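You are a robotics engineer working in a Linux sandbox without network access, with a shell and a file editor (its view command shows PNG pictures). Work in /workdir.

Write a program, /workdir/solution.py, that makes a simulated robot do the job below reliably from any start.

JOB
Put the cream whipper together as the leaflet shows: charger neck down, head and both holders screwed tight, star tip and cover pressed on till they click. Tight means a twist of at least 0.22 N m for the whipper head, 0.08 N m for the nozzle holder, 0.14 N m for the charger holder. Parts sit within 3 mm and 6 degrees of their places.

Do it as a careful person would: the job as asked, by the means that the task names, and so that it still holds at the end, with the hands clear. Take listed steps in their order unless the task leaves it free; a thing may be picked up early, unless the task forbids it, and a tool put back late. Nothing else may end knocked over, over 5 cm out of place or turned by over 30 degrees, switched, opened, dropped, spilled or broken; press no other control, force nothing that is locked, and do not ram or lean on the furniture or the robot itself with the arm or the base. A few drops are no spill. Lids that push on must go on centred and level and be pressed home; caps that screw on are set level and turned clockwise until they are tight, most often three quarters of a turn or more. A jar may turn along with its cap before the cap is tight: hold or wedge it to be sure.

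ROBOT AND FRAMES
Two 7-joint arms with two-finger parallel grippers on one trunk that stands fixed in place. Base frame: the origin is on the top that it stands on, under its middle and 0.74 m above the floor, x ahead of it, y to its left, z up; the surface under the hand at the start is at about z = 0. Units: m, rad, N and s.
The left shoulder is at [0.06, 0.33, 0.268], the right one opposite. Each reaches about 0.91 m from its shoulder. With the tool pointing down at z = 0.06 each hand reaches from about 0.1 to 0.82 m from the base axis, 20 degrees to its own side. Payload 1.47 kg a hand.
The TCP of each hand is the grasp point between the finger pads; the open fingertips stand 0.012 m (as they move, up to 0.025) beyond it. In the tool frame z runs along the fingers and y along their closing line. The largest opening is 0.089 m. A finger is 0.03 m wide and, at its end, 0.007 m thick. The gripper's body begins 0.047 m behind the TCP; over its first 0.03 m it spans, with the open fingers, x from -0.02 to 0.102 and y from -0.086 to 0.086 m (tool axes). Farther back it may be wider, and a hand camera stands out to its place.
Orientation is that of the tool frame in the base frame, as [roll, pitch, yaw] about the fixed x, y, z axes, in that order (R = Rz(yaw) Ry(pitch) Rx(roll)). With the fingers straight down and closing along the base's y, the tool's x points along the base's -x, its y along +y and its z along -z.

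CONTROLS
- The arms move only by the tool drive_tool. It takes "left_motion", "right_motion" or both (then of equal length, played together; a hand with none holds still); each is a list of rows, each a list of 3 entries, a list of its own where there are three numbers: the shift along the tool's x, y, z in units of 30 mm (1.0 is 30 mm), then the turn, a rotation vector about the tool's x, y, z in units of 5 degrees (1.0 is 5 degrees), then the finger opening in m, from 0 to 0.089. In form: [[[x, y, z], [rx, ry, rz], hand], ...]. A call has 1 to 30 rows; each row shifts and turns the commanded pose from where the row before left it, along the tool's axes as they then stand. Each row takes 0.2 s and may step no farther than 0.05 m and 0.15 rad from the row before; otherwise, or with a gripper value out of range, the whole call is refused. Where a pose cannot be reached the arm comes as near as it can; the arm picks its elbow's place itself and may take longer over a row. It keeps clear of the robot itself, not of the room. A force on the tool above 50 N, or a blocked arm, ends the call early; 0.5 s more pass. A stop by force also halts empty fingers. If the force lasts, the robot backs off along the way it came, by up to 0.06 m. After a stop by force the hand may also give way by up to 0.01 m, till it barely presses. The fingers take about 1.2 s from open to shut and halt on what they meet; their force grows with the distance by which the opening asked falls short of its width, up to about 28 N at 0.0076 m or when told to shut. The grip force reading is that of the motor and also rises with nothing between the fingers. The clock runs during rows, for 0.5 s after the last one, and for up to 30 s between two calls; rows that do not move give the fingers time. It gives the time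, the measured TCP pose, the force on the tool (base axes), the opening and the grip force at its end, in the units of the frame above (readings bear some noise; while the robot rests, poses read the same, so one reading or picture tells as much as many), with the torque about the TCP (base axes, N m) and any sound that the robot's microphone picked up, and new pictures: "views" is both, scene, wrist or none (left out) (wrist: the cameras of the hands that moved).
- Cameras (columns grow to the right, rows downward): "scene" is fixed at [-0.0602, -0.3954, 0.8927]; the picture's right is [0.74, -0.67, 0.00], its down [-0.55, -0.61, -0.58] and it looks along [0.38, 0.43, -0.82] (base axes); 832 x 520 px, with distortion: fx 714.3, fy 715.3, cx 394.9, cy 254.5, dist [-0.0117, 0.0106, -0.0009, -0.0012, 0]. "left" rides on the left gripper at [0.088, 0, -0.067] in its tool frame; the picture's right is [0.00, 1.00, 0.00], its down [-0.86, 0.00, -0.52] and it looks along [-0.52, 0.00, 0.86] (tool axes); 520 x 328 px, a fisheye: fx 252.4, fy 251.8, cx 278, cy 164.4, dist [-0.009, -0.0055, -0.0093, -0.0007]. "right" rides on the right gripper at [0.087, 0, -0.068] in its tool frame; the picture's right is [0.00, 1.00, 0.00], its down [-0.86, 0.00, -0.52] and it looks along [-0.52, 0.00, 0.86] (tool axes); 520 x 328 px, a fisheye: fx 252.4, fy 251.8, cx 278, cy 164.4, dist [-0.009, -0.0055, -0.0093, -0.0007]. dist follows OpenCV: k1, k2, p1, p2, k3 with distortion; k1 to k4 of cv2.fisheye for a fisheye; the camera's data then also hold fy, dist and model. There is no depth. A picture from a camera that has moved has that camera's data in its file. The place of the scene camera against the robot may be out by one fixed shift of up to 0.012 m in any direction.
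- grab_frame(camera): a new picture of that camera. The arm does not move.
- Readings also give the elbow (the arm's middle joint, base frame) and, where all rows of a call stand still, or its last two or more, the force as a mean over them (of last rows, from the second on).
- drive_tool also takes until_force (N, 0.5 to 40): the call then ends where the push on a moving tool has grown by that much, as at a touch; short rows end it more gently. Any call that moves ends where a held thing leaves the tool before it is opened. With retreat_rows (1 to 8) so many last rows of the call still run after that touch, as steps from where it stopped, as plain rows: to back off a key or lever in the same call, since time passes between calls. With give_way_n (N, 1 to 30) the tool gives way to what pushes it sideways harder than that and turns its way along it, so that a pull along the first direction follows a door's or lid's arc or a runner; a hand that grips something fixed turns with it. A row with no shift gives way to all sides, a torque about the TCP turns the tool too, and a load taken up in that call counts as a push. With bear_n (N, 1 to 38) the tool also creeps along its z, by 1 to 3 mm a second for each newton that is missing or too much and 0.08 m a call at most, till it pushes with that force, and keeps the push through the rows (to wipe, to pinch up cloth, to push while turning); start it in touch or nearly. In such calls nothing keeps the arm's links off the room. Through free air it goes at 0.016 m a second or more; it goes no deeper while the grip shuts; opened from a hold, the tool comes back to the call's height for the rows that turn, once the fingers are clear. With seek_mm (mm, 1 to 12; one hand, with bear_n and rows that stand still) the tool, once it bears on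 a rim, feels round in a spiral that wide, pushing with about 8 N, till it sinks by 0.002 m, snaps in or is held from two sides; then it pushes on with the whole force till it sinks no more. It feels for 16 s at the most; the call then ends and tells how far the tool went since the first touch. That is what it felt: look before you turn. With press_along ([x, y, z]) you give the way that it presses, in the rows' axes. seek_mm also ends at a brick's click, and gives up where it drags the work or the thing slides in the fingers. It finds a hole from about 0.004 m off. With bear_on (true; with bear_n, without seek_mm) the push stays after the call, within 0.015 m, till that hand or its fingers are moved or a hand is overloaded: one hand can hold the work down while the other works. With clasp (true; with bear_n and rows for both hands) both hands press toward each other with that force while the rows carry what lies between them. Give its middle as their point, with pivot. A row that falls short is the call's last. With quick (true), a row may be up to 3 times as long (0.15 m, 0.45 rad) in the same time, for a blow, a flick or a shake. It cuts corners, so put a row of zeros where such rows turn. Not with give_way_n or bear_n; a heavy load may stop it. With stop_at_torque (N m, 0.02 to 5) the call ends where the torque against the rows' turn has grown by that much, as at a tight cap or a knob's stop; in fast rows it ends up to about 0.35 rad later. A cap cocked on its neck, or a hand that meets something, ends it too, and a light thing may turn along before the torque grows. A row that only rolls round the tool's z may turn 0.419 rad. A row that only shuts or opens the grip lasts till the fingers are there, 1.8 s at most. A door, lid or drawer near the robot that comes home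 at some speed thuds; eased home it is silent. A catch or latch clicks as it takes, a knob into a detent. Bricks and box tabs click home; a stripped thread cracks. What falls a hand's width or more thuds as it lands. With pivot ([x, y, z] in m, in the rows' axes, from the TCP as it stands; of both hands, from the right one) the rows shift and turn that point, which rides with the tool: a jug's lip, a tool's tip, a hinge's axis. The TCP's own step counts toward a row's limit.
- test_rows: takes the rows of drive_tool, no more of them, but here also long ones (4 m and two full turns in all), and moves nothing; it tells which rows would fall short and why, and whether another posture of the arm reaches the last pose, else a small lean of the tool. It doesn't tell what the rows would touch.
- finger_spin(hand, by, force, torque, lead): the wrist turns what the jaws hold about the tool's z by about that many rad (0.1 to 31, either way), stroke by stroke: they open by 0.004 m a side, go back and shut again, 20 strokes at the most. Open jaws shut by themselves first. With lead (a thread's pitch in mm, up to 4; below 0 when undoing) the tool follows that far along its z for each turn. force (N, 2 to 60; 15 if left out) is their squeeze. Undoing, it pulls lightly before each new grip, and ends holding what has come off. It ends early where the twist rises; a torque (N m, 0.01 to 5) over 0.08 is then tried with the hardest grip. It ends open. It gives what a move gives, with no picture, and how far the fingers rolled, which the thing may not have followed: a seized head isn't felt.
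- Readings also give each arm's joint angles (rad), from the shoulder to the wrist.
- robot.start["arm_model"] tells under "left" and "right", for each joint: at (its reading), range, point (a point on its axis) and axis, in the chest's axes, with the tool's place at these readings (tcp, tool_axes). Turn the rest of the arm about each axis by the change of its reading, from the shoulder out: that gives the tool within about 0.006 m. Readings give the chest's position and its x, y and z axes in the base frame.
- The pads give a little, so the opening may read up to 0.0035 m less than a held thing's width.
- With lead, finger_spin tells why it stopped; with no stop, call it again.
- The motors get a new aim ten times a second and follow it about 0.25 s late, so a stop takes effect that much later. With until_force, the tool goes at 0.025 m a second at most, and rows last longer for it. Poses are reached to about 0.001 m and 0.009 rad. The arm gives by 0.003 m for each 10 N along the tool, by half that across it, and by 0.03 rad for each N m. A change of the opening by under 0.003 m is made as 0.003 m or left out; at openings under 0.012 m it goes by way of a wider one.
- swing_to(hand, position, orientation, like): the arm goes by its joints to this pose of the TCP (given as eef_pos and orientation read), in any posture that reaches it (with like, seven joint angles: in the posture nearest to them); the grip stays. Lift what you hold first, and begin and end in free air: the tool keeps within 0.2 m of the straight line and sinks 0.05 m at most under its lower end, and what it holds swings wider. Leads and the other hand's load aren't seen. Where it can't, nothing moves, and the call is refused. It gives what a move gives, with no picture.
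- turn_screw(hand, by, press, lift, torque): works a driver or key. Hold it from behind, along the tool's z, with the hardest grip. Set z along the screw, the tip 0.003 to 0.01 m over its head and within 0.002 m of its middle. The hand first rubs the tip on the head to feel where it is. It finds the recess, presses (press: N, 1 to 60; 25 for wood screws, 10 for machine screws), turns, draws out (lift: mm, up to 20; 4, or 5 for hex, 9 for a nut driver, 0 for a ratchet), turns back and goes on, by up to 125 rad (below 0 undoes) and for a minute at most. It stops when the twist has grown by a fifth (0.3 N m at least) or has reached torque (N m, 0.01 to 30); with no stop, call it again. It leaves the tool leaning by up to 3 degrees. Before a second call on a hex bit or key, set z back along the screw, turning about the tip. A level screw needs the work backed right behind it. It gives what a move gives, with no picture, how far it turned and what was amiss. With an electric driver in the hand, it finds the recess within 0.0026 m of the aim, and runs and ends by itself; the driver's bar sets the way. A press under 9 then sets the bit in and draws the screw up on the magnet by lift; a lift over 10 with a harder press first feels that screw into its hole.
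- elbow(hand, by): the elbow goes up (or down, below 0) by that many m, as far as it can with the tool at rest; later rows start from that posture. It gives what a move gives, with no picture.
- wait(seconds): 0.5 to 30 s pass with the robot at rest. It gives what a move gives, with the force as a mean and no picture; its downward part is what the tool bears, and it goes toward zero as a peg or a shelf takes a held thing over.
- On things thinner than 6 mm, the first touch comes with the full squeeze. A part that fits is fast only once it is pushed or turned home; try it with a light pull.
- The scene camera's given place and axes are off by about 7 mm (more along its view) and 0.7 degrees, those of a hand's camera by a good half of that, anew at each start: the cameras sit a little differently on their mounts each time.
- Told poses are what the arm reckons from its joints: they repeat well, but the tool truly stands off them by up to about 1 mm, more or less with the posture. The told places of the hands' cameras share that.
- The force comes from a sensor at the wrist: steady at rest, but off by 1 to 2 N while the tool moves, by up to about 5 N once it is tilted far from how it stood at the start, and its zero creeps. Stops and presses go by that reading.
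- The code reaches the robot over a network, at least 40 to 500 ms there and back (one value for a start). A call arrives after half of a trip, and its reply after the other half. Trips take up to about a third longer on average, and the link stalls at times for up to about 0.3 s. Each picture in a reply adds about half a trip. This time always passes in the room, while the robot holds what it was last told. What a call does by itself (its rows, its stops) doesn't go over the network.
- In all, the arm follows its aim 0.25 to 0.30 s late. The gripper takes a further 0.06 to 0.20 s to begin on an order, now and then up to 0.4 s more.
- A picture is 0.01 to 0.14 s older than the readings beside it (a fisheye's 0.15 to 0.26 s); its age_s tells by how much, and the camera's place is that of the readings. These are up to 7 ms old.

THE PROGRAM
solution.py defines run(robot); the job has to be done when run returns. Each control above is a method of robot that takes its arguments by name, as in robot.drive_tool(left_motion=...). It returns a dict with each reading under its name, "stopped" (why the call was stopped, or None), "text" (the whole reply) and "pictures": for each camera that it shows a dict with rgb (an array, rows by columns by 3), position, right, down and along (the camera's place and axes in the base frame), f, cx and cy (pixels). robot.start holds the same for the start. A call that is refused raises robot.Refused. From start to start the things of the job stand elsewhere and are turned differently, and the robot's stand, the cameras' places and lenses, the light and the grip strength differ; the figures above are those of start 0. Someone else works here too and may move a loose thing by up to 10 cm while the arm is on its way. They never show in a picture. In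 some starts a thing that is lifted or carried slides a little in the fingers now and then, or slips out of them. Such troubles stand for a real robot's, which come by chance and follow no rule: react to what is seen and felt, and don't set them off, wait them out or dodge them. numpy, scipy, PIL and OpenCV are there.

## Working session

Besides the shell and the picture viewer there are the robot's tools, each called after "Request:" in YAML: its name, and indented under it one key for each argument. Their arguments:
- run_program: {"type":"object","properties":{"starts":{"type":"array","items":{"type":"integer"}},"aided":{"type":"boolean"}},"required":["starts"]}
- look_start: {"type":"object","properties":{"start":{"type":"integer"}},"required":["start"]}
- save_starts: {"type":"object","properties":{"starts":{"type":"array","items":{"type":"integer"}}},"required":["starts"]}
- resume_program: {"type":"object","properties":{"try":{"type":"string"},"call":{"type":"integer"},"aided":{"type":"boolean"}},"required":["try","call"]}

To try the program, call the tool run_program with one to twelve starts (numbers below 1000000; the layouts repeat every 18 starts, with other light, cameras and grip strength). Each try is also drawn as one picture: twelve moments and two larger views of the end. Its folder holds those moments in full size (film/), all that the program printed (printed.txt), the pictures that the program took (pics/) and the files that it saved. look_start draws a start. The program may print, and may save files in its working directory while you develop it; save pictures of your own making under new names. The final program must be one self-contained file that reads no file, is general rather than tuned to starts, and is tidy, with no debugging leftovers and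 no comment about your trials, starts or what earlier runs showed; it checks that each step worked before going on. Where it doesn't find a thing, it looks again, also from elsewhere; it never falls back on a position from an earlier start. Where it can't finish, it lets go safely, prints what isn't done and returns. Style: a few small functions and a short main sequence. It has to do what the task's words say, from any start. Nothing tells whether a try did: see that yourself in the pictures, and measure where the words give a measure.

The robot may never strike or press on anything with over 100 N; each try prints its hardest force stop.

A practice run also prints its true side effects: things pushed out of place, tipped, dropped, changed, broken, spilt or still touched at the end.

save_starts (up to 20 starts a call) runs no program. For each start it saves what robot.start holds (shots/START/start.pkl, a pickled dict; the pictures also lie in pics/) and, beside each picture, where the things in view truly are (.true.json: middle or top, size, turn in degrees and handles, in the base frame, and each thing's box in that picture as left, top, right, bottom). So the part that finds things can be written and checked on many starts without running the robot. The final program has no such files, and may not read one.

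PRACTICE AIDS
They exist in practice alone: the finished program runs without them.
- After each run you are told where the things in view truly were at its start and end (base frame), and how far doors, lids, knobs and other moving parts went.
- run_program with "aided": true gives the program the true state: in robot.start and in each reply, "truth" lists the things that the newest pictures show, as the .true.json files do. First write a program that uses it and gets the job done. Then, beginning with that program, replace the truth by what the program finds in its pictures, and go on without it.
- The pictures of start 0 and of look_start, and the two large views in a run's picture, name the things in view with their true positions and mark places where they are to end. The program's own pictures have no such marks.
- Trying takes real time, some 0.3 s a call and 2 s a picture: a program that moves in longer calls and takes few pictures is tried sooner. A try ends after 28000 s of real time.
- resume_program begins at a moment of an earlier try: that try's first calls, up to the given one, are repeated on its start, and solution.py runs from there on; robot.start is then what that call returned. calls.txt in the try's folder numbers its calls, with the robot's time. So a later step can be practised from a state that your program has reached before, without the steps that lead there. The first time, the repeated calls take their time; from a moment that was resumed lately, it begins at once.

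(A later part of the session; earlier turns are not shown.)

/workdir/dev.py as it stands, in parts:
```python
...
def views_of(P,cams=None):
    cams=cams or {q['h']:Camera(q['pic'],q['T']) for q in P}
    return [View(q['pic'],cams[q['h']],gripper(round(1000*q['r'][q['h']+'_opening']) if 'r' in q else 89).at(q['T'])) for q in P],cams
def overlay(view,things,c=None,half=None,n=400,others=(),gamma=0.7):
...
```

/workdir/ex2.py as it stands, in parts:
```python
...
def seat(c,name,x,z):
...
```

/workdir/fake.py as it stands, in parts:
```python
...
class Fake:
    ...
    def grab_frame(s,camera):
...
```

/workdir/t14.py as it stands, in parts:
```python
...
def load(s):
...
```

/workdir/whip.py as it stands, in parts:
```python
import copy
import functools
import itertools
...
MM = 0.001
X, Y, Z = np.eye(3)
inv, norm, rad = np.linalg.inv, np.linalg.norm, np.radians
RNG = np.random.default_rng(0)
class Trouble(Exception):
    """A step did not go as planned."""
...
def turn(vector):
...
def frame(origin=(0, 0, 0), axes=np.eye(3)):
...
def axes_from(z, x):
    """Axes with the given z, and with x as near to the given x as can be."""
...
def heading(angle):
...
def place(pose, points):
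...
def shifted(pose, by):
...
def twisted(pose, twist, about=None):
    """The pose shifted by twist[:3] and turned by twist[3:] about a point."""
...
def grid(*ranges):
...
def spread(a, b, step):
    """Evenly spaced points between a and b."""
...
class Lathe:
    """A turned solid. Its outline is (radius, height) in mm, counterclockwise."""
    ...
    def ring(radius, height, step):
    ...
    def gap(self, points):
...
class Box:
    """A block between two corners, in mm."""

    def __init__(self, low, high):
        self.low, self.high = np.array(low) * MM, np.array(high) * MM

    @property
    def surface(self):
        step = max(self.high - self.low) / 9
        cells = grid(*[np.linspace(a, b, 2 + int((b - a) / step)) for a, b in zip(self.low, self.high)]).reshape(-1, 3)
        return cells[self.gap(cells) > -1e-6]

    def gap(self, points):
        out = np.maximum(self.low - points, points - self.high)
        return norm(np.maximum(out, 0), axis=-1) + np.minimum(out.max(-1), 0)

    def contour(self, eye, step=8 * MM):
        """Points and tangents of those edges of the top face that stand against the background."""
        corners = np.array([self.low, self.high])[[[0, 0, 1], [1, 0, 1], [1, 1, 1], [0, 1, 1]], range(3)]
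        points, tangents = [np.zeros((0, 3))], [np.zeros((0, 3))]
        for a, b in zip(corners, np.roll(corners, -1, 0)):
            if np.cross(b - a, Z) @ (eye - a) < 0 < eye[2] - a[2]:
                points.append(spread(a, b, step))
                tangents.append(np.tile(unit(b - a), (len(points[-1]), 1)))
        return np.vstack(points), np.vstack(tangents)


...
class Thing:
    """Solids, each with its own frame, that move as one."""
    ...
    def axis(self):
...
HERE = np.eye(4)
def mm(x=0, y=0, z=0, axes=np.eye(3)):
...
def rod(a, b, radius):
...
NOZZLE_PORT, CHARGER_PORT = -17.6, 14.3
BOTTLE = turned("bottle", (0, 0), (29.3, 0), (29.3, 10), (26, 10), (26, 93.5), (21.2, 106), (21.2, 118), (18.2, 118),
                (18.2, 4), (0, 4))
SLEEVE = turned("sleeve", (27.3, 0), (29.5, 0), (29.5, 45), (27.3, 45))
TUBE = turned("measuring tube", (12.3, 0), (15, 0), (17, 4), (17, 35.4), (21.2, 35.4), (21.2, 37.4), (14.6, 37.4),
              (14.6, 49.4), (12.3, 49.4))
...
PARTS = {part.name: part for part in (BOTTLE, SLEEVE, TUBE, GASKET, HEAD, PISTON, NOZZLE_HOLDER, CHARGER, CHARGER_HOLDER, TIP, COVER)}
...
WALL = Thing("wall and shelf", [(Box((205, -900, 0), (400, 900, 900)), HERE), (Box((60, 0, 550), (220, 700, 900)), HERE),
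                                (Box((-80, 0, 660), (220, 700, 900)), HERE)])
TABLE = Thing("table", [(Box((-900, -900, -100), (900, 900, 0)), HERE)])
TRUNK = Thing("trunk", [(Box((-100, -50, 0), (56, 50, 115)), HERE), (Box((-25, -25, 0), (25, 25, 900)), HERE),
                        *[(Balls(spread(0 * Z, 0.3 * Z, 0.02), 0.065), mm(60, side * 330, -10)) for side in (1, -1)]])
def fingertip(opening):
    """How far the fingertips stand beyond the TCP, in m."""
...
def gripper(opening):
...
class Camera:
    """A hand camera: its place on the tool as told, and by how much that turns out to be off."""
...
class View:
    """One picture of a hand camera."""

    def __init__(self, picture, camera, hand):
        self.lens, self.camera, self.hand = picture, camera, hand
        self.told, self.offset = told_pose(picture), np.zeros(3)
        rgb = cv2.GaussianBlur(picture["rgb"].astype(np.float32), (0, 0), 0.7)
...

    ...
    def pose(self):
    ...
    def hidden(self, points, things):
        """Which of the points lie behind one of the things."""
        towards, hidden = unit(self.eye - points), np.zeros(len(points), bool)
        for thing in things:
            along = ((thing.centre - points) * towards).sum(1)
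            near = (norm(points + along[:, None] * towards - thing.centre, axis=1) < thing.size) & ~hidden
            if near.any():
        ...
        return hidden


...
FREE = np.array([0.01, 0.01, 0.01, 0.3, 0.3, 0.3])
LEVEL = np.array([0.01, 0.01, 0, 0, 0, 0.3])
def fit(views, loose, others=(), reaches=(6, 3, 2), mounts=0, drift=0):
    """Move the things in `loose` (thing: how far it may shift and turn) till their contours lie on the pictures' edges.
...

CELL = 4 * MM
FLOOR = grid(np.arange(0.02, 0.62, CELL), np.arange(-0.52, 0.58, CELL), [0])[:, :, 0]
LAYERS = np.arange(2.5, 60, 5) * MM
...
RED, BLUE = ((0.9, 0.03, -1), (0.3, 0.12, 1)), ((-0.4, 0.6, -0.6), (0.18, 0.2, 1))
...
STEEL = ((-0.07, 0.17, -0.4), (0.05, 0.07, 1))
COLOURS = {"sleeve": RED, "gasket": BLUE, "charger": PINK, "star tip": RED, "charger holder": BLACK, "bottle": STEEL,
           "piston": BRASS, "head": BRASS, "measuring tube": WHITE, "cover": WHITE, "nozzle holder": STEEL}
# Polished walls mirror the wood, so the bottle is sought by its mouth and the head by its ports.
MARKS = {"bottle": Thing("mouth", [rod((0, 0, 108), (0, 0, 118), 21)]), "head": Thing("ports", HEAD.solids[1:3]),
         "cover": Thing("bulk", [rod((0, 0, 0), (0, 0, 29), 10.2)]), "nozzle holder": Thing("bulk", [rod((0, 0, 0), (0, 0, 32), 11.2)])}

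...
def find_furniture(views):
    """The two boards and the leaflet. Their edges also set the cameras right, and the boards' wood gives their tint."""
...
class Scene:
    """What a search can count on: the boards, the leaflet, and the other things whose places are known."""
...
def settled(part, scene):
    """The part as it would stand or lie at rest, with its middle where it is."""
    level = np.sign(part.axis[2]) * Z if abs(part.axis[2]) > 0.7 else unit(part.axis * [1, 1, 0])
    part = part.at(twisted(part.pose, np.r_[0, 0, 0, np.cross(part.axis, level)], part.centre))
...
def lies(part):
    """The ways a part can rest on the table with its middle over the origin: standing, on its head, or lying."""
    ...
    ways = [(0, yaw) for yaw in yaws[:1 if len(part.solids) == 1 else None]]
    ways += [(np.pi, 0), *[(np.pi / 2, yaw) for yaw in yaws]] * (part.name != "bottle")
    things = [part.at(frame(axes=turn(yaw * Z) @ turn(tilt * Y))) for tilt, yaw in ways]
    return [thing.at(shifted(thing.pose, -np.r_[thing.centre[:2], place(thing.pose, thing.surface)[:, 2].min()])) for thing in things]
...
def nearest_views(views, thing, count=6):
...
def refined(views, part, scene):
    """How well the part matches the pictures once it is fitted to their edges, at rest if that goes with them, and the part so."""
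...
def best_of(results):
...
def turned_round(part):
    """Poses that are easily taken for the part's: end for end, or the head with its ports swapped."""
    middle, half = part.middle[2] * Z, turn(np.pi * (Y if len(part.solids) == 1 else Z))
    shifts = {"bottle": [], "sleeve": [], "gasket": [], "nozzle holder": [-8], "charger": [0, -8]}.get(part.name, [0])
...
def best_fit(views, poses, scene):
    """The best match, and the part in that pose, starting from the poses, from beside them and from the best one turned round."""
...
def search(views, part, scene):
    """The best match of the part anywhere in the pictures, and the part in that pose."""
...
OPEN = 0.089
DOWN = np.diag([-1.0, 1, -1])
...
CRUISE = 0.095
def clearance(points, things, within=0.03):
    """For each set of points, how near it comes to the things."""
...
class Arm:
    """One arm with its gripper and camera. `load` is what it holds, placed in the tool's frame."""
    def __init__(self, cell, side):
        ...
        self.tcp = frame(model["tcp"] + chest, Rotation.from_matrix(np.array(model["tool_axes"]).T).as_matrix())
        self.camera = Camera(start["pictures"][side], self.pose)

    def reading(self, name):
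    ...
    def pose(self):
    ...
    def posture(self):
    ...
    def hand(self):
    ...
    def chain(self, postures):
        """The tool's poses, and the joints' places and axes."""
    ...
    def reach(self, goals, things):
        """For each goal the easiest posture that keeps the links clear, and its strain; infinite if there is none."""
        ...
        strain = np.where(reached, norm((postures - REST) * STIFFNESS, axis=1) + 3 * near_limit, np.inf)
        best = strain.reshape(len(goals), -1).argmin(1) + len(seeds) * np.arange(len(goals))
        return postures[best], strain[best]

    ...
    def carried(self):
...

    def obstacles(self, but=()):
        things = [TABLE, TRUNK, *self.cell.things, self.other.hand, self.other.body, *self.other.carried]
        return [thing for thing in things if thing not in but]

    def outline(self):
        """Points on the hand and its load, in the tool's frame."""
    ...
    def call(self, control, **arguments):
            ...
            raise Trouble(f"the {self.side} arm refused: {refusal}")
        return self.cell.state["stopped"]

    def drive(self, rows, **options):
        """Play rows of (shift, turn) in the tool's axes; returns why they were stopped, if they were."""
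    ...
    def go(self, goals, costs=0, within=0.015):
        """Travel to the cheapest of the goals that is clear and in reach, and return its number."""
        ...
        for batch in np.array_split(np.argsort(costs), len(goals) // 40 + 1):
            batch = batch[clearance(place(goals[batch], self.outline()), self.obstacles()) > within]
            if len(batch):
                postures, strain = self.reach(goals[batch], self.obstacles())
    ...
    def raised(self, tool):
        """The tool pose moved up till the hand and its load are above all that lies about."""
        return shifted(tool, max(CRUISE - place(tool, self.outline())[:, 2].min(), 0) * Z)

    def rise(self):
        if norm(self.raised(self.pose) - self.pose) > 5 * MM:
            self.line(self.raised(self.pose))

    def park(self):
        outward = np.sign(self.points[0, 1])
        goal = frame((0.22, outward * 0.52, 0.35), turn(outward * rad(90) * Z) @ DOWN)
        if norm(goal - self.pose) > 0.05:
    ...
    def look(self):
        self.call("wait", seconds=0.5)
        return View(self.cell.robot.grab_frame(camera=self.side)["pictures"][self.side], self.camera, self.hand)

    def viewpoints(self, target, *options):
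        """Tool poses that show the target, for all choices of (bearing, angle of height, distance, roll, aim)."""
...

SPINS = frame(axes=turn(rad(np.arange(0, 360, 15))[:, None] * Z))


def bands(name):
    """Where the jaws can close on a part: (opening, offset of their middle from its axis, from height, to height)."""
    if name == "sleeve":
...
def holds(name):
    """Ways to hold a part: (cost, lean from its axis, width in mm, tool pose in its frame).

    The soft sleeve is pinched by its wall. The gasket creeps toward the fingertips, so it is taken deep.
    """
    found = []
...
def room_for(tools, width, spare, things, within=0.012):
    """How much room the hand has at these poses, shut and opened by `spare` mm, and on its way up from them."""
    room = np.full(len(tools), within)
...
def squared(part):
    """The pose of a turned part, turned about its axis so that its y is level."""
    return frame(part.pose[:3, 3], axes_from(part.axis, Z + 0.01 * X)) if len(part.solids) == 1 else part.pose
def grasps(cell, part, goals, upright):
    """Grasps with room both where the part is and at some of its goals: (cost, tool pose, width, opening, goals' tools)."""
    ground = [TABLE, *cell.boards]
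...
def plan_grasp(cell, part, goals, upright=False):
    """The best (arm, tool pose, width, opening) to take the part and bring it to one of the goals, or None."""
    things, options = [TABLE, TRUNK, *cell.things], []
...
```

```bash
cd /workdir; cp -r src src_ctx4; python - <<'E'
def sub(fn,*pairs):
    s=open(fn).read()
    for a,b in pairs:
        assert s.count(a)==1,(fn,a,s.count(a))
        s=s.replace(a,b)
    open(fn,'w').write(s)
sub('src/a_geometry.py',('import copy\n','import collections\nimport contextlib\nimport copy\n'))
sub('src/b_shapes.py',('TRUNK = Thing(','UNSEEN = Thing("what may stand there", [(Box((100, -700, 0), (700, 700, 150)), HERE), (Box((530, -700, 0), (700, 700, 280)), HERE)])\nTRUNK = Thing('))
sub('src/c_vision.py',
 ('''    def __init__(self, picture, camera, hand):
        self.lens, self.camera, self.hand = picture, camera, hand
''','''    def __init__(self, picture, camera, hand, other_hand):
        self.lens, self.camera, self.hand, self.other_hand = picture, camera, hand, other_hand
'''),
 ('''behind one of the things."""''','''behind one of the things, or behind the other hand."""'''),
 ('''        for thing in things:
            along''','''        for thing in (*things, self.other_hand):
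            along'''))
sub('src/cc_search.py',
 ('''"nozzle holder": STEEL}''','''"nozzle holder": STEEL, "whipper": RED}'''),
 ('''         "cover": Thing("bulk"''','''         "whipper": Thing("sleeve", [rod((0, 0, 12), (0, 0, 57), 29.5)]),
         "cover": Thing("bulk"'''),
 ('''    ways += [(np.pi, 0), *[(np.pi / 2, yaw) for yaw in yaws]] * (part.name != "bottle")
''','''    if part.name not in ("bottle", "whipper"):
        ways += [(np.pi / 2, yaw) for yaw in yaws] + [(np.pi, 0)] * (part.name not in ("sleeve", "gasket"))
'''),
 ('''    level = np.sign(part.axis[2])''','''    if part.pose[2, 3] > 0.08:
        return part
    level = np.sign(part.axis[2])'''),
 ('''    middle, half = part.middle[2] * Z''','''    if part.name == "whipper":
        return [part.at(part.pose @ spin) for spin in SPINS[1:]]
    middle, half = part.middle[2] * Z'''),
 ('''end for end, or the head with its ports swapped."""''','''end for end, or with the head's ports elsewhere."""'''),
 ('''CELL = 4 * MM
''','''SPINS = frame(axes=turn(rad(np.arange(0, 360, 15))[:, None] * Z))
CELL = 4 * MM
'''))
sub('src/d_arms.py',
 ('''    def obstacles(self, but=()):
        things = [TABLE, TRUNK, *self.cell.things, self.other.hand, self.other.body, *self.other.carried]
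        return [thing for thing in things if thing not in but]
''','''    @property
    def holding(self):
        return self.reading("opening") > self.opening + 2 * MM

    def obstacles(self):
        return [*self.cell.room, *self.cell.things, self.other.hand, self.other.body, *self.other.carried]
'''),
 ('''        return self.cell.state["stopped"]

    def drive''','''        self.cell.clicked |= any(line.startswith("heard") and "snap" in line for line in self.cell.state["text"].splitlines())
        return self.cell.state["stopped"]

    def drive'''),
 ('''        return shifted(tool, max(CRUISE - place(tool, self.outline())[:, 2].min(), 0) * Z)

    def rise(self):
        if norm(self.raised(self.pose) - self.pose) > 5 * MM:
            self.line(self.raised(self.pose))
''','''        points = place(tool, self.outline())
        lifts = (max(CRUISE - points[:, 2].min(), 0) + np.arange(0, 0.13, 0.01))[:, None] * Z
        return shifted(tool, lifts[clearance(points + lifts[:, None], [TABLE, *self.cell.parts.values()], 0.015).argmax()])

    def rise(self):
        for _ in range(3):
            if norm(self.raised(self.pose) - self.pose) < 5 * MM or not self.line(self.raised(self.pose)):
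                return
'''),
 ('''        return View(self.cell.robot.grab_frame(camera=self.side)["pictures"][self.side], self.camera, self.hand)''',
  '''        return View(self.cell.robot.grab_frame(camera=self.side)["pictures"][self.side], self.camera, self.hand, self.other.hand)'''),
 ('''        return postures[best], strain[best]''','''        return postures[best], strain[best]'''),
 ('best = strain.reshape(len(goals), -1)','best = strain.reshape(-1, len(seeds))'),
 ('''            batch = batch[clearance(place(goals[batch], self.outline()), self.obstacles()) > within]
''','''            batch = batch[(clearance(place(goals[batch], self.outline()), self.obstacles()) > within) & np.isfinite(costs[batch])]
'''))
sub('dev.py',(".at(q['T'])) for q in P]",".at(q['T']),gripper(89).at(frame(-5*Z))) for q in P]"))
E
cat > src/e_tracking.py <<'E'


# ---------------------------------------------------------------- keeping track of things

SEEN = 0.3
# Where a hand looks from in a survey: x, outward y and height of the tool in m, and its yaw and tilt in degrees.
SURVEY = [(0.36, 0.06, 0.26, 0, 0), (0.36, 0.24, 0.26, 10, -20), (0.34, 0.2, 0.24, 80, 0), (0.36, 0.36, 0.26, 100, -25),
          (0.33, 0.26, 0.26, 160, 0), (0.36, 0.06, 0.26, 190, -15), (0.24, 0.14, 0.26, 270, 10), (0.34, 0.32, 0.26, 290, 0)]


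class Cell:
    """The robot and what is known of the things about it. `seats` holds the parts that are on the whipper, in its frame."""

    def __init__(self, robot):
        self.robot, self.state, self.clicked = robot, robot.start, False
        self.room, self.furniture = [TABLE, TRUNK, WALL.at(frame(0.43 * X)), UNSEEN], []
        self.parts, self.seats, self.bare_whipper = {}, {}, BOTTLE
        self.arms = [Arm(self, side) for side in ("left", "right")]

    @property
    def things(self):
        return [*self.furniture, *self.parts.values()]

    @property
    def whipper(self):
        return self.parts["bottle"]

    def model(self, name):
        if name != "bottle" or not self.seats:
            return PARTS[name]
        return Thing("whipper", BOTTLE.solids + [(solid, seat @ at) for piece, seat in self.seats.items()
                                                 for solid, at in PARTS[piece].solids])

    def mount(self, name, seat):
        """Count the part as a piece of the whipper, or no longer so if there is no seat."""
        self.parts.pop(name, None)
        self.seats = {piece: pose for piece, pose in {**self.seats, name: seat}.items() if pose is not None}
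        self.parts["bottle"] = self.model("bottle").at(self.whipper.pose)

    def face(self, pose):
        """Give the whipper the heading of that pose of its head."""
        self.whipper.pose = frame(self.whipper.pose[:3, 3], axes_from(Z, pose[:3, 0]))

    def scene(self, name):
        return Scene(self.furniture, [part for other, part in self.parts.items() if other != name])

    def nearest_arm(self, point):
        return min(self.arms, key=lambda arm: norm(arm.points[0] - point) + 9 * bool(arm.load))

    def park(self):
        for arm in sorted(self.arms, key=lambda arm: -arm.pose[2, 3]):
            arm.park()


def survey(cell, again=False):
    """Look over the whole table and find what is missing; from other places when it is done again."""
    views = []
    for arm in cell.arms:
        if not arm.load:
            arm.other.park()
            arm.rise()
            arm.grip(OPEN)
            for x, y, z, yaw, tilt in SURVEY + again * RNG.uniform(-1, 1, (len(SURVEY), 5)) * [0.03, 0.05, 0.02, 30, 8]:
                axes = turn(arm.outward * rad(yaw) * Z) @ turn(-rad(tilt) * Y) @ DOWN
                with contextlib.suppress(Trouble):
                    arm.go(frame([(x, arm.outward * y, z + up) for up in (0, 0.05, 0.1)], axes), np.arange(3))
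                    views.append(arm.look())
    if not cell.furniture:
        cell.furniture = find_furniture(views)
        front = cell.furniture[2].pose
        cell.room = [TABLE, TRUNK, WALL.at(frame(front[:3, 3] * [1, 1, 0], axes_from(Z, front[:3, 0])))]
    known = {*cell.parts, *cell.seats, *[arm.load.name for arm in cell.arms if arm.load]}
    for name in [name for name in COLOURS if name in PARTS and name not in known]:
        note(cell, name, *search(views, cell.model(name), cell.scene(name)), SEEN - 0.05)


def note(cell, name, score, part, least=SEEN):
    if score > least:
        cell.parts[name] = settled(part, cell.scene(name)) if name == "bottle" else part


def apart(angles, other):
    return np.abs((angles - other + np.pi) % (2 * np.pi) - np.pi)


def bearing(vector):
    return np.arctan2(vector[..., 1], vector[..., 0])


def look_round(cell, part):
    """Close pictures of a part from three sides; a lying one is seen from both its ends."""
    target = part.centre + 0.04 * Z * (part.name == "whipper")
    arm, height = cell.nearest_arm(target), rad(58 if target[2] < 0.08 else 34)
    arm.other.park()
    arm.rise()
    arm.grip(OPEN)
    goals, choices = arm.viewpoints(target, rad(np.arange(0, 360, 20)), height + rad([0, 12, -12]), [0.19, 0.23], [0], [0, 0.3])
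    costs = 2 * np.abs(choices[:, 1] - height) + 8 * choices[:, 2] + 0.5 * choices[:, 4]
    costs += 20 * np.maximum(CRUISE + 0.015 - goals[:, 2, 3], 0) + 0.8 * np.abs(np.cross(heading(choices[:, 0]), part.axis)[:, 2])
    views = []
    for _ in range(3):
        chosen = arm.go(goals, costs)
        costs = costs + np.maximum(rad(100) - apart(choices[:, 0], choices[chosen, 0]), 0)
        views.append(arm.look())
    return views


def review(cell, views, name):
    """Fit a part and its neighbours to close pictures of it. What has moved is sought; the part is lost if it is not found."""
    target = cell.parts.pop(name)
    note(cell, name, *max(best_fit(views, [target], cell.scene(name)), (0, None), key=lambda result: result[0]))
    if name not in cell.parts:
        note(cell, name, *search(views, target, cell.scene(name)))
    for other, part in list(cell.parts.items()):
        if other != name and norm((part.centre - target.centre)[:2]) < 0.15 and len(nearest_views(views, part)) > 1:
            result = refined(views, part, cell.scene(other))
            if result[0] > SEEN - 0.08:
                note(cell, other, *result, SEEN + 0.1)
            else:
                note(cell, other, *search(views, part, cell.scene(other)), SEEN + 0.1)


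def locate(cell, name):
    """Make sure where a part is, looking for it all over the table if need be. Returns close pictures of it."""
    for _ in range(5):
        if name not in cell.parts:
            survey(cell, again=True)
        if part := cell.parts.get(name):
            review(cell, views := look_round(cell, part), name)
            if name in cell.parts and norm(cell.parts[name].centre - part.centre) < 0.025:
                return views
    raise Trouble(f"the {name} is not to be found")


def watch(arm, target):
    """Bring the other hand's camera to where it sees the target from another side than this hand's does."""
    own = bearing((arm.pose @ arm.camera.mount)[:3, 3] - target)
    goals, choices = arm.other.viewpoints(target, own + rad(np.r_[-135:-44:15, 45:136:15]), rad([12, 24, 36]), [0.15, 0.18, 0.22],
                                          rad([0, 90, -90, 180]), [-0.3, 0, 0.15])
    eyes = (goals @ arm.other.camera.mount)[:, :3, 3]
    sight = target + (eyes - target)[:, None] * np.linspace(0.12, 0.9, 25)[:, None]
    blocked = np.maximum(6 * MM - clearance(sight, [arm.hand, *arm.cell.things]), 0)
    costs = 0.6 * np.abs(apart(choices[:, 0], own) - rad(100)) + np.abs(choices[:, 1] - rad(22)) + 10 * choices[:, 2]
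    arm.other.grip(OPEN)
    arm.other.go(goals, costs + 0.5 * np.abs(choices[:, 4]) + 200 * blocked, 0.022)


def sight(cell, views, thing, others=()):
    """Set a thing's place right, just before a hand goes for it."""
    others = [other for other in (*cell.things, *others) if other is not thing]
    if fit(views, {thing: LEVEL * [0.3, 0.3, 0, 0, 0, 0.15]}, others, reaches=(8, 4, 2))[0] < SEEN - 0.08:
        raise Trouble(f"the {thing.name} is not where it was")
E
cat > src/f_handling.py <<'E'


# ---------------------------------------------------------------- taking parts and putting them down

def bands(name):
    """Where the jaws can close on a part: (opening, offset of their middle from its axis, from height, to height)."""
    if name == "sleeve":
        return np.array([(7.3, 26.2, 0, 45), (7.3, -26.2, 0, 45)]) * MM
    return [(2 * a[0], 0, a[1], b[1]) for a, b in PARTS[name].solids[0][0].sides if a[0] == b[0] and b[1] - a[1] > 4 * MM]


@functools.cache
def holds(name):
    """Ways to hold a part: (cost, lean from its axis, width in mm, tool pose in its frame).

    The soft sleeve is pinched by its wall. The gasket creeps toward the fingertips, so it is taken deep.
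    """
    found = []
    for width, offset, low, high in bands(name):
        lean, aside, height = grid(rad(np.arange(-150, 151, 15)), np.arange(-9, 10, 3) * MM,
                                   np.arange(low - 9 * MM, high + 12 * MM, 2 * MM)).reshape(-1, 3).T
        tips = frame(np.c_[aside, 0 * aside + offset, height], turn(lean[:, None] * Y) @ DOWN)
        line = place(inv(tips), spread(low * Z, high * Z, MM))
        touch = (np.abs(line[..., 0]) < 13.5 * MM) & (-38 * MM < line[..., 2]) & (line[..., 2] < -0.4 * MM)
        length = touch.sum(1)
        off_middle = np.abs((line[..., 0] * touch).sum(1)) / np.maximum(length, 1)
        cost = (0.25 * np.abs(lean) + 0.8 * (1 - np.minimum(length / 17, 1)) + 8 * off_middle
                + 15 * np.abs(aside + 0.006 * np.sin(lean)) + (60 if name == "gasket" else -2) * height)
        tools = tips @ frame(-fingertip(width) * Z)
        found += [(cost[k], abs(lean[k]), width / MM, tools[k]) for k in np.flatnonzero(length >= min(7, touch.shape[1] - 1))]
    return found


def holds_to_fit(name):
    """The holds by which a part goes onto the whipper. The gasket stays round when the fingers' corners pinch its wall."""
    if name == "gasket":
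        return [(0, rad(30), 6, mm(2, side * 18.4, 1.5, turn(-rad(30) * Y) @ DOWN) @ frame([-0.015, 0, -fingertip(0.006)]) @ roll)
                for side in (1, -1) for roll in SPINS[::12]]
    return [hold for hold in holds(name) if name != "head" or hold[1] == 0]


def room_for(tools, width, spare, things, within=0.012):
    """How much room the hand has at these poses, shut and opened by `spare` mm, and on its way up from them."""
    room = np.full(len(tools), within)
    for opening, lift in [(0, 0), (spare, 0), (spare, 0.015), (spare, 0.04), (spare, 0.075)]:
        free = room > 0
        if free.any():
            points = place(shifted(tools[free], lift * Z), gripper(round(width + opening)).surface[::2])
            room[free] = np.minimum(room[free], clearance(points, things, within))
    return room


def squared(part):
    """The pose of a turned part, turned about its axis so that its y is level."""
    return frame(part.pose[:3, 3], axes_from(part.axis, Z + 0.01 * X)) if len(part.solids) == 1 else part.pose


def grasps(cell, part, holds, goals):
    """Grasps with room both where the part is and at some of its goals: (cost, tool pose, width, opening, goals' tools)."""
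    ground = [TABLE, *cell.furniture[:2]]
    near = [thing for thing in (*cell.room, *cell.things) if thing is not part and thing not in ground]
    tilt = np.arccos(np.clip(part.axis[2], -1, 1))
    ranked = [(cost + 0.5 * (lean - tilt) ** 2, *rest) for cost, lean, *rest in holds]
    for cost, width, hold in sorted(ranked, key=lambda hold: hold[0]):
        tools = squared(part) @ SPINS @ hold
        tools = tools[(tools[:, 2, 2] < -0.4) & (np.abs(tools[:, 2, 1]) < 0.13 + 0.2 * (abs(part.axis[2]) > 0.9))]
        tools = tools[clearance(place(tools, gripper(round(width)).surface[:230]), ground) > 0.8 * MM]
        tools = tools[clearance(place(tools, gripper(round(width + 3)).surface), [part]) > 0.9 * MM]
        if len(tools):
            at_goal = room_for(goals @ hold, width, 7, ground + near, 3 * MM)
            ends = (goals @ hold)[at_goal > max(MM, 0.7 * at_goal.max())]
            for spare, haste in [(16, 0), (8, 0.15)] * bool(len(ends)):
                low, room = room_for(tools, width, spare, ground, 3 * MM), room_for(tools, width, spare, near)
                costs = cost + haste + 40 * (0.012 - room) + 100 * (6 * MM - low - at_goal.max()) + 2 * np.abs(tools[:, 2, 1])
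                yield cost, [(costs[k], tools[k], width, width + spare, ends)
                             for k in np.flatnonzero((low > 1.3 * MM) & (room > 2 * MM))]


def plan_grasp(cell, part, holds, goals):
    """The best (arm, tool pose, width, opening) to take the part and bring it to one of the goals, or None."""
    things, options = [*cell.room, *cell.things], []
    for least, more in itertools.chain(grasps(cell, part, holds, goals), [(np.inf, [])]):
        options = sorted(options + more, key=lambda option: option[0])
        while options and (options[0][0] < least + 0.1 or len(options) > 150):
            batch, options = options[:16], options[16:]
            costs, tools = map(np.array, list(zip(*batch))[:2])
            strains = [np.maximum(*[arm.reach(shifted(tools, lift * Z), things)[1] for lift in (0, CRUISE)]) for arm in cell.arms]
            totals = costs + 0.15 * np.array(strains)
            for side, k in zip(*np.unravel_index(np.argsort(totals, None)[:6], totals.shape)):
                if np.isfinite(totals[side, k]) and cell.arms[side].reach(batch[k][4], things)[1].min() < 2.5:
                    return cell.arms[side], *batch[k][1:4]
    return None


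def descend(arm, tool, what):
    if arm.line(tool, until_force=5) and arm.line(tool, until_force=5) and norm((arm.pose - tool)[:3, 3]) > 3 * MM:
        raise Trouble(f"the hand met something on its way to the {what}")


def reach_for(arm, part, tool, opening):
    """Bring the open hand to the tool pose, with a last look at the part on the way."""
    hold = inv(part.pose) @ tool
    arm.other.park()
    arm.rise()
    arm.grip(opening * MM)
    arm.go(arm.raised(tool)[None], within=3 * MM)
    over = place(part.pose, part.surface)[:, 2].max() + 0.012 - place(tool, gripper(round(opening)).surface)[:, 2].min()
    arm.line(shifted(tool, over * Z))
    sight(arm.cell, [arm.look()], part)
    arm.line(shifted(part.pose @ hold, over * Z))
    descend(arm, part.pose @ hold, part.name)
    return hold


def pick(part, arm, tool, width, opening):
    hold = reach_for(arm, part, tool, opening)
    if part.name == "gasket":
        arm.line(shifted(arm.pose, -3 * MM * Z), step=MM, until_force=2)
    arm.grip((width - 8) * MM)
    if not arm.holding or arm.reading("opening") > (width + 4) * MM:
        arm.grip(opening * MM)
        raise Trouble(f"the fingers did not close well on the {part.name}")
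    arm.load = arm.cell.parts.pop(part.name).at(inv(hold))
    arm.line(shifted(arm.pose, 0.012 * Z), step=0.004)
    arm.rise()
    return arm


def release(arm):
    part, arm.load = arm.carried[0], None
    arm.grip(arm.reading("opening") + 8 * MM)
    arm.cell.parts[part.name] = part
    arm.rise()


def free_spots(cell, part):
    """Level places with room all round, the handiest first."""
    scene, spots = cell.scene(part.name), grid(np.arange(0.2, 0.47, 0.015), np.arange(-0.42, 0.43, 0.015), [0]).reshape(-1, 1, 3)
    disc = np.vstack([Lathe.ring(radius, 0, 0.01) for radius in np.arange(0.002, 0.07, 0.009)])
    floors = scene.ground(spots + disc * (part.size + 0.012) / 0.065)
    spots = (spots + floors[:, :1, None] * Z)[np.ptp(floors, axis=1) == 0]
    others = [*cell.room[1:], scene.leaflet, *scene.others]
    room = np.min([thing.gap(spots[:, 0] + 0.02 * Z, 0.1) for thing in others], 0)
    free = clearance(spots + disc * 0.8 + 3 * MM * Z, scene.boards, MM) > 0
    costs = norm(spots[:, 0] - part.centre * [1, 1, 0], axis=1) + 3 * (0.1 - room) + 0.1 * ~free
    return spots[np.argsort(costs), 0][room[np.argsort(costs)] > part.size + 0.015]


def resting_poses(part, spot):
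    """The poses in which a part is safe at the spot: standing if it is squat, or else lying."""
    if part.name in ("sleeve", "gasket", "head", "measuring tube"):
        return frame(spot) @ SPINS
    return np.array([shifted(way.pose @ spin, spot) for way in lies(part)[1:25:2] for spin in SPINS[::12]])


def put_down(arm):
    """Set the load down on a free spot, standing or lying as the hold allows."""
    cell, part, width = arm.cell, arm.carried[0], arm.reading("opening") / MM
    ways = np.array([way.pose @ spin for way in lies(part) for spin in SPINS])
    ways = ways[((ways @ inv(arm.load.pose))[:, 2, 2] < -0.4) & (np.abs((ways @ inv(arm.load.pose))[:, 2, 1]) < 0.2)]
    for spot in free_spots(cell, part)[:40:8]:
        tools = shifted(ways, spot) @ inv(arm.load.pose)
        unsafe = 2 * np.abs(ways[:, 2, 2] - resting_poses(part, spot)[0, 2, 2])
        room = room_for(shifted(tools, 2 * MM * Z), width, 8, [*cell.room, *cell.things], 3 * MM)
        with contextlib.suppress(Trouble):
            tool = tools[arm.go(shifted(tools, CRUISE * Z), np.where(room > MM, unsafe + tools[:, 2, 2], np.inf), 5 * MM)]
            arm.line(shifted(tool, 0.025 * Z))
            arm.line(shifted(tool, -3 * MM * Z), step=2 * MM, until_force=3)
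            return release(arm)
    raise Trouble(f"there is no place to put the {part.name} down")


def shift_aside(cell, part):
    """Move a part that lies badly to a free spot."""
    spots = free_spots(cell, part)
    plan = len(spots) and plan_grasp(cell, part, holds(part.name), resting_poses(part, spots[0]))
    if not plan:
        raise Trouble(f"the {part.name} cannot be grasped where it lies")
    put_down(pick(part, *plan))


def unpeg(cell, gasket):
    """Lift the gasket off its peg by a light grip from outside, and carry it low to a free spot."""
    plan = plan_grasp(cell, gasket, holds("gasket"), shifted(gasket.pose, 0.05 * Z) @ SPINS)
    if not plan:
        raise Trouble("the gasket cannot be grasped where it lies")
    arm, tool, width, opening = plan
    lifted, others = shifted(tool, 0.024 * Z), [thing for thing in (*cell.room, *cell.things) if thing is not gasket]
    points = place(lifted, gripper(round(opening)).surface[::2])
    for spot in free_spots(cell, gasket):
        way = (spot - gasket.centre) * [1, 1, 0]
        end = shifted(lifted, way + (spot[2] + MM - points[:, 2].min()) * Z)
        if (norm(way) > 0.06 and clearance(points + spread(0 * Z, way, 0.01)[:, None], others).min() > 5 * MM
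                and room_for(end[None], width, 16, others[1:])[0] > 0.5 * MM and arm.reach(end[None], others)[1][0] < 3):
            reach_for(arm, gasket, tool, opening)
            arm.grip((width - 2.2) * MM)
            arm.line(shifted(arm.pose, 0.024 * Z))
            arm.line(shifted(lifted, way), step=0.008)
            arm.line(end, step=0.004, until_force=5)
            arm.grip(opening * MM)
            gasket.pose = frame(spot)
            return arm.rise()
    raise Trouble("there is no place to put the gasket down")


def fetch(cell, name, goals):
    """Take a part so that it can go to one of the goals, shifting it first if it lies badly. Returns the arm that has it."""
    for _ in range(6):
        locate(cell, name)
        part = cell.parts[name]
        if plan := plan_grasp(cell, part, holds_to_fit(name), goals):
            return pick(part, *plan)
        (unpeg if name == "gasket" else shift_aside)(cell, part)
    raise Trouble(f"the {name} cannot be taken the right way")
E
cat > src/g_steps.py <<'E'


# ---------------------------------------------------------------- the steps

# In the whipper's frame, in mm: the part's axis, the height where it is let go and that of its seat.
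# Then the twist that makes it tight, whether it clicks home, and the opening of the fingers that press it.
Step = collections.namedtuple("Step", "name x rest seat twist clicks opening", defaults=(0, False, 0))
STEPS = [Step("sleeve", 0, 88, 11.7, opening=53.5),
         Step("measuring tube", 0, 82.6, 82.6),
         Step("gasket", 0, 132, 120, opening=36),
         Step("head", 0, 113, 107, twist=0.22),
         Step("piston", NOZZLE_PORT, 140, 140),
         Step("nozzle holder", NOZZLE_PORT, 160, 154, twist=0.08),
         Step("charger", CHARGER_PORT, 140, 140),
         Step("charger holder", CHARGER_PORT, 153, 147, twist=0.14),
         Step("star tip", NOZZLE_PORT, 190.4, 184, clicks=True),
         Step("cover", NOZZLE_PORT, 197.5, 196, clicks=True)]


def proud(cell, step):
    """By how many mm the part stands above its seat."""
    return cell.seats[step.name][2, 3] / MM - step.seat


def inspect(cell, step, views):
    """See whether the part sits on the whipper, and how high. If it is askew it counts as loose, if unseen as lost."""
    believed = cell.parts.get(step.name)
    cell.mount(step.name, None)
    whipper, slack = cell.whipper, FREE * [0.2, 0.2, 0.3, 0.15, 0.15, 0.3]
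    starts = [PARTS[step.name].at(whipper.pose @ mm(step.x, 0, z)) for z in np.arange(step.seat, step.rest + 9, 4)]
    part = best_of([(fit(views, {part: slack}, cell.things, reaches=(5, 3, 2))[0], part)
                    for part in starts + [believed] * bool(believed)])[1]
    score = fit(views, {part: slack, whipper: LEVEL * 0.2}, cell.furniture, reaches=(3, 2), drift=0.3 * MM)[0]
    if step.name == "head" and score > SEEN:
        cell.face(part.pose)
    x, y, z = (inv(whipper.pose) @ part.pose)[:3, 3] / MM
    if score > SEEN and np.hypot(x - step.x, y) < 3 and z < step.rest + 5 and part.axis[2] > np.cos(rad(12)):
        cell.mount(step.name, mm(step.x, 0, z))
    else:
        note(cell, step.name, score, part)


def check(arm, step):
    inspect(arm.cell, step, [arm.look(), arm.other.look()])
    if step.name not in arm.cell.seats:
        raise Trouble(f"the {step.name} does not sit right")


def find_in_hand(arm, views):
    """The load where the pictures show it; it may have slid or turned between the fingers."""
    def fitted(part):
        return fit(views, {part: FREE * [0.3, 0.3, 0.3, 0.2, 0.2, 0.3]}, arm.cell.things, reaches=(6, 3, 2))[0], part

    best, closing = fitted(arm.carried[0]), arm.pose[:3, 1]
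    grip = place(arm.pose, 0.015 * Z[None])[0]
    for _ in range(3):
        part, across = best[1], np.cross(closing, best[1].axis)
        slides = [*np.outer([5, 10], [*part.axis * MM, 0, 0, 0]), np.r_[6 * MM * across, 0, 0, 0], np.r_[0, 0, 0, 0.22 * closing]]
        other = best_of([fitted(part.at(twisted(part.pose, sign * slide, grip))) for slide in slides for sign in (1, -1)])
        if other[0] < best[0] + 0.025:
            break
        best = other
    return best[1]


def line_up(arm, step, height):
    """Bring the load upright over its place, with its lower end at that height, by what both cameras show."""
    cell = arm.cell
    for tries in range(6):
        views = [arm.look(), arm.other.look()]
        if not arm.holding:
            raise Trouble(f"the {step.name} slipped out of the fingers")
        if not tries:
            sight(cell, views, cell.whipper, arm.carried)
        part = find_in_hand(arm, views)
        loose = {part: FREE * [0.2, 0.2, 0.2, 0.13, 0.13, 0.3], cell.whipper: LEVEL * [0.3, 0.3, 0, 0, 0, 0.15]}
        if min(fit(views, loose, cell.furniture, reaches=(3, 2), drift=0.4 * MM)) < SEEN:
            raise Trouble(f"the {step.name} is not made out over the whipper")
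        arm.load = part.at(inv(arm.pose) @ part.pose)
        error = (cell.whipper.pose @ mm(step.x, 0, height))[:3, 3] - part.pose[:3, 3]
        if norm(error[:2]) < (0.5 + 0.1 * tries) * MM and abs(error[2]) < 3 * MM and part.axis[2] > np.cos(rad(1 + 0.2 * tries)):
            return
        goal = twisted(arm.pose, np.r_[error, np.cross(part.axis, Z)], part.pose[:3, 3])
        if clearance(place(goal, arm.hand.surface), arm.obstacles()) < MM:
            break
        arm.line(goal)
    raise Trouble(f"the {step.name} cannot be lined up")


def lower(arm, step):
    """Lower the load till it rests, and tell whether that is as deep as it should be."""
    for _ in range(3):
        way = arm.carried[0].pose[2, 3] - arm.cell.whipper.pose[2, 3] - (step.rest - 2) * MM
        if way > 3.5 * MM:
            arm.line(shifted(arm.pose, -way * Z), step=1.5 * MM, until_force=3)
    return arm.carried[0].pose[2, 3] - arm.cell.whipper.pose[2, 3] < (step.rest + 4.5) * MM


def push(arm, most, enough):
    """Push straight down, giving way to side forces, till `enough` says so or the force is the most allowed; then ease off."""
    free = arm.reading("ft_force")
    for _ in range(60):
        force = arm.reading("ft_force") - free
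        if force[2] > most or enough(force[2]):
            break
        arm.drive([((force * [0.1, 0.1, 0] - 1.5 * Z) * MM @ arm.pose[:3, :3], 0 * Z)])
    if ease := int(max(force[2], 0) / 2.8):
        arm.drive([(2 * MM * Z @ arm.pose[:3, :3], 0 * Z)] * ease)


def awkwardness(cell):
    """For each heading of the head, how hard it is for the arm near the star tip to come at the nozzle from its free side."""
    arm = cell.nearest_arm(cell.parts.get("star tip", cell.whipper).centre + 0 * Z)
    tools = cell.whipper.pose @ SPINS @ mm(NOZZLE_PORT, 0, 200, turn(-rad(70) * Y) @ DOWN)
    strain = np.min([arm.reach(tools @ roll, [*cell.room, *cell.things])[1] for roll in SPINS[::12]], 0)
    return ndimage.uniform_filter1d(np.minimum(strain, 5), 5, mode="wrap")


def put_on(cell, step):
    """Fetch the part, line it up over its place, lower it and let go."""
    if step.name in cell.seats:
        return
    costs = awkwardness(cell) if step.name == "head" else 0
    arm = next((arm for arm in cell.arms if arm.load), None) or fetch(cell, step.name, cell.whipper.pose @ mm(step.x, 0, step.rest) @ SPINS)
    below = norm(cell.whipper.surface[:, :2] - [step.x * MM, 0], axis=1) < arm.load.solids[0][0].radius
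    hover = cell.whipper.surface[below, 2].max() / MM + 7
    tools = cell.whipper.pose @ mm(step.x, 0, step.rest) @ SPINS @ inv(arm.load.pose)
    room = room_for(tools, arm.reading("opening") / MM, 7, cell.things, 3 * MM)
    costs += np.where(room >= room.max() - MM, 0.3 * arm.reach(tools, [*cell.room, *cell.things])[1], np.inf)
    arm.other.park()
    arm.go(shifted(tools, (hover + 15 - step.rest) * MM * Z), costs, 3 * MM)
    watch(arm, (cell.whipper.pose @ mm(step.x, 0, hover))[:3, 3])
    for tries in range(3):
        line_up(arm, step, hover)
        if lower(arm, step):
            break
        arm.line(shifted(arm.pose, ((hover + 5) * MM - arm.carried[0].pose[2, 3]) * Z), step=0.008)
    else:
        raise Trouble(f"the {step.name} does not go down into its place")
    if step.name == "head":
        cell.face(arm.carried[0].pose)
    if step.clicks:
        arm.grip(0)
        push(arm, 15, lambda force: cell.clicked)
    release(arm)
    check(arm, step)


def come_over(arm, step, height, width, spare, wound_back=0):
    """Bring the hand, pointing down, over the part. Returns the tool pose with the fingertips at that height on the part."""
    cell = arm.cell
    holds = SPINS @ frame((height + fingertip(width * MM)) * Z, DOWN)
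    tools = cell.whipper.pose @ cell.seats[step.name] @ holds
    room = room_for(tools, width + spare / 3, spare * 2 / 3, [cell.whipper, arm.other.hand], 4 * MM)
    arm.rise()
    arm.grip((width + spare) * MM)
    above = shifted(tools, (cell.whipper.surface[:, 2].max() + 0.012 - cell.seats[step.name][2, 3] - height) * Z)
    costs = np.where(room >= room.max() - 0.5 * MM, wound_back * arm.reach(above, arm.obstacles())[0][:, 6], np.inf)
    chosen = arm.go(above, costs, 4 * MM)
    sight(cell, [arm.look()], cell.whipper)
    return cell.whipper.pose @ cell.seats[step.name] @ holds[chosen]


def press_home(cell, step):
    """Press the part down with the fingertips if it has not gone home by itself."""
    if proud(cell, step) < 2.5 and (cell.clicked or not step.clicks):
        return
    cell.park()
    arm, top = cell.nearest_arm(cell.whipper.centre), PARTS[step.name].solids[0][0].height
    descend(arm, come_over(arm, step, top + 4 * MM, step.opening, 0), step.name)
    home = cell.whipper.pose[2, 3] + (step.seat + 1.5) * MM + top + fingertip(step.opening * MM)
    push(arm, 37, lambda force: cell.clicked if step.clicks else force > 14 and arm.pose[2, 3] < home)
    arm.rise()
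    watch(arm, (cell.whipper.pose @ mm(step.x, 0, step.seat + top / MM / 2))[:3, 3])
    check(arm, step)
    if proud(cell, step) > 2.5 or step.clicks and not cell.clicked:
        raise Trouble(f"the {step.name} has not gone home")


@contextlib.contextmanager
def bottle_held(cell):
    """One hand holds the bottle from the side, between sleeve and shoulder. Gives the other arm."""
    around, dip = grid(rad(np.arange(0, 360, 10)), rad([2, 8, 14])).reshape(-1, 2, 1).transpose(1, 0, 2)
    holds = mm(0, 0, 74, turn(around * Z) @ turn((np.pi / 2 - dip) * Y) @ DOWN) @ frame(-0.014 * Z)
    things, back = [*cell.room, *cell.things], frame(-0.06 * Z)
    tools = cell.whipper.pose @ holds
    room = np.min([clearance(place(tools @ frame(-way * Z), gripper(70).surface), things) for way in (0, 0.03, 0.06)], 0)
    costs = [np.where(room > 5 * MM, np.maximum(arm.reach(tools, things)[1], arm.reach(tools @ back, things)[1]), np.inf)
             + 4 * dip[:, 0] for arm in cell.arms]
    side = np.min(costs, 1).argmin()
    arm = cell.arms[side]
    cell.park()
    arm.grip(0.07)
    hold = holds[arm.go(tools @ back, costs[side], 4 * MM)]
    sight(cell, [arm.look()], cell.whipper)
    try:
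        arm.line(cell.whipper.pose @ hold @ back)
        descend(arm, cell.whipper.pose @ hold, "bottle")
        arm.grip(0.044)
        if not arm.holding:
            raise Trouble("the fingers did not close on the bottle")
        yield arm.other
    finally:
        arm.grip(0.07)
        arm.line(cell.whipper.pose @ hold @ back)


def stroke(arm, tight, zero):
    """Turn the grip clockwise as far as the wrist goes, creeping once the twist rises. Returns whether the thread is tight."""
    def twist():
        return arm.reading("ft_torque")[2] - zero

    while (count := min(int((2.6 - arm.posture[6]) / rad(5)), 30)) > 0:
        if arm.drive([(0 * Z, rad(5) * Z)] * count, bear_n=3, stop_at_torque=0.1) or twist() > 0.09:
            twists = []
            while arm.posture[6] < 2.9 and (len(twists) < 5 or np.mean(twists[-3:]) > 0.075):
                arm.drive([(0 * Z, rad(1) * Z)] * 2)
                twists.append(twist())
                if len(twists) > 1 and np.mean(twists[-3:]) > tight * (1.7 if len(twists) < 16 else 1.35):
                    return True
                if len(twists) > 24:
                    return False
    return False


def screw_tight(cell, step):
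    """Screw the part down, stroke by stroke, while the other hand holds the bottle."""
    width, _, _, top = bands(step.name)[0]
    with bottle_held(cell) as arm:
        for _ in range(8):
            descend(arm, come_over(arm, step, top - 0.014, width / MM, 12, wound_back=1), step.name)
            zero, before, spread_open = arm.reading("ft_torque")[2], arm.pose, arm.opening
            try:
                arm.grip(0)
                tight = stroke(arm, step.twist, zero)
                part = arm.pose @ inv(before) @ cell.whipper.pose @ cell.seats[step.name]
            finally:
                arm.grip(spread_open)
            cell.mount(step.name, mm(step.x, 0, max((part[2, 3] - cell.whipper.pose[2, 3]) / MM, step.seat)))
            if step.name == "head":
                cell.face(part)
            arm.rise()
            if tight:
                break
        else:
            raise Trouble(f"the {step.name} does not get tight")
    arm.other.park()
    watch(arm, (cell.whipper.pose @ mm(step.x, 0, step.seat + 15))[:3, 3])
    check(arm, step)
    if proud(cell, step) > 2.5:
        raise Trouble(f"the {step.name} is tight but has not gone down")


def take_stock(cell, step, tries):
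    """After trouble: get the hands clear, and see where the whipper is and whether the part is on it."""
    for arm in cell.arms:
        if not arm.holding:
            arm.load = None
        arm.rise()
    cell.park()
    views = locate(cell, "bottle")
    if loaded := [arm for arm in cell.arms if arm.load]:
        if tries % 2 == 0:
            put_down(loaded[0])
    elif step.name not in cell.parts or cell.parts[step.name].pose[2, 3] > 0.08:
        inspect(cell, step, views)


def fit_part(cell, step):
    """Do one step of the leaflet, trying again if it goes wrong."""
    cell.clicked = False
    for tries in range(6):
        try:
            if tries:
                take_stock(cell, step, tries)
            put_on(cell, step)
            (screw_tight if step.twist else press_home)(cell, step)
            return cell.mount(step.name, mm(step.x, 0, step.seat))
        except Trouble as trouble:
            print(f"Trouble with the {step.name}: {trouble}.")
    raise Trouble(f"the {step.name} could not be fitted")


def get_bearings(cell):
    """Find the furniture and the parts, and have a close look at the bottle."""
    for tries in range(3):
        with contextlib.suppress(Trouble):
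            survey(cell, again=tries > 0)
            return locate(cell, "bottle")
    raise Trouble("the work place is not made out")


def clear_hands(cell):
    for arm in cell.arms:
        with contextlib.suppress(Trouble):
            if arm.load and arm.holding:
                put_down(arm)
    for arm in [*sorted(cell.arms, key=lambda arm: -arm.pose[2, 3])] * 2:
        with contextlib.suppress(Trouble):
            arm.park()


def run(robot):
    cell, left_to_do = Cell(robot), list(STEPS)
    try:
        get_bearings(cell)
        while left_to_do:
            fit_part(cell, left_to_do[0])
            left_to_do.pop(0)
        print("The whipper is put together.")
    except Trouble as trouble:
        print(f"Stopped, since {trouble}. Not fitted: {', '.join(step.name for step in left_to_do)}.")
    clear_hands(cell)
E
python - <<'E'
def sub(fn,*pairs):
    s=open(fn).read()
    for a,b in pairs:
        assert s.count(a)==1,(fn,a,s.count(a))
        s=s.replace(a,b)
    open(fn,'w').write(s)
sub('/workdir/src/d_arms.py',
 ('''        outward = np.sign(self.points[0, 1])
        goal = frame((0.22, outward * 0.52, 0.35), turn(outward * rad(90) * Z) @ DOWN)''','''        goal = frame((0.22, self.outward * 0.52, 0.35), turn(self.outward * rad(90) * Z) @ DOWN)'''),
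 ('''        self.camera = Camera(start["pictures"][side], self.pose)''','''        self.camera, self.outward = Camera(start["pictures"][side], self.pose), np.sign(self.points[0, 1])'''))
sub('/workdir/src/e_tracking.py',
 ("self.parts, self.seats, self.bare_whipper = {}, {}, BOTTLE","self.parts, self.seats = {}, {}"),
 ("*max(best_fit(views, [target], cell.scene(name)), (0, None), key=lambda result: result[0]))","*best_fit(views, [target], cell.scene(name)))"))
sub('/workdir/src/g_steps.py',('''    arm = cell.nearest_arm(cell.parts.get("star tip", cell.whipper).centre + 0 * Z)
''','''    arm = min(cell.arms, key=lambda arm: norm(arm.points[0] - cell.parts.get("star tip", cell.whipper).centre))
'''))
E
./build.sh; python -c "import whip"; wc -l whip.py; grep -h -B1 -A1 "o[0-9]\.[0-9] g2" runs/01[2-6]*/log.txt | cut -c1-140 | head
```

```text
1552 whip.py
  #4 27s drive_ l {'until_force': 5} p[492.7 185.4  68.6] F[ 0.3 -0.3  0.6] Mz0.000 o17.9 g0 j7 1.08 
  #7 30s drive_ l  p[492.8 185.4  68.9] F[ 0.1 -0.2  0.6] Mz0.010 o7.3 g28 j7 1.09 
  #10 32s drive_ l  p[493.2 185.1  99.1] F[-0.2 -0.1 -0.2] Mz-0.010 o7.3 g28 j7 1.09 
[([0.475, 0.203, 0.061], [0.059, 0.059, 0.045], 0)]
[([0.475, 0.204, 0.062], [0.059, 0.059, 0.045], 0)]
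  #16 42s drive_ l {'until_force': 3} p[492.8 185.2  69. ] F[0.  0.2 0.1] Mz0.000 o7.3 g28 j7 1.09 
  #17 44s drive_ l  p[492.6 185.3  68.9] F[0.2 0.1 0.4] Mz0.000 o17.9 g0 j7 1.09 
```

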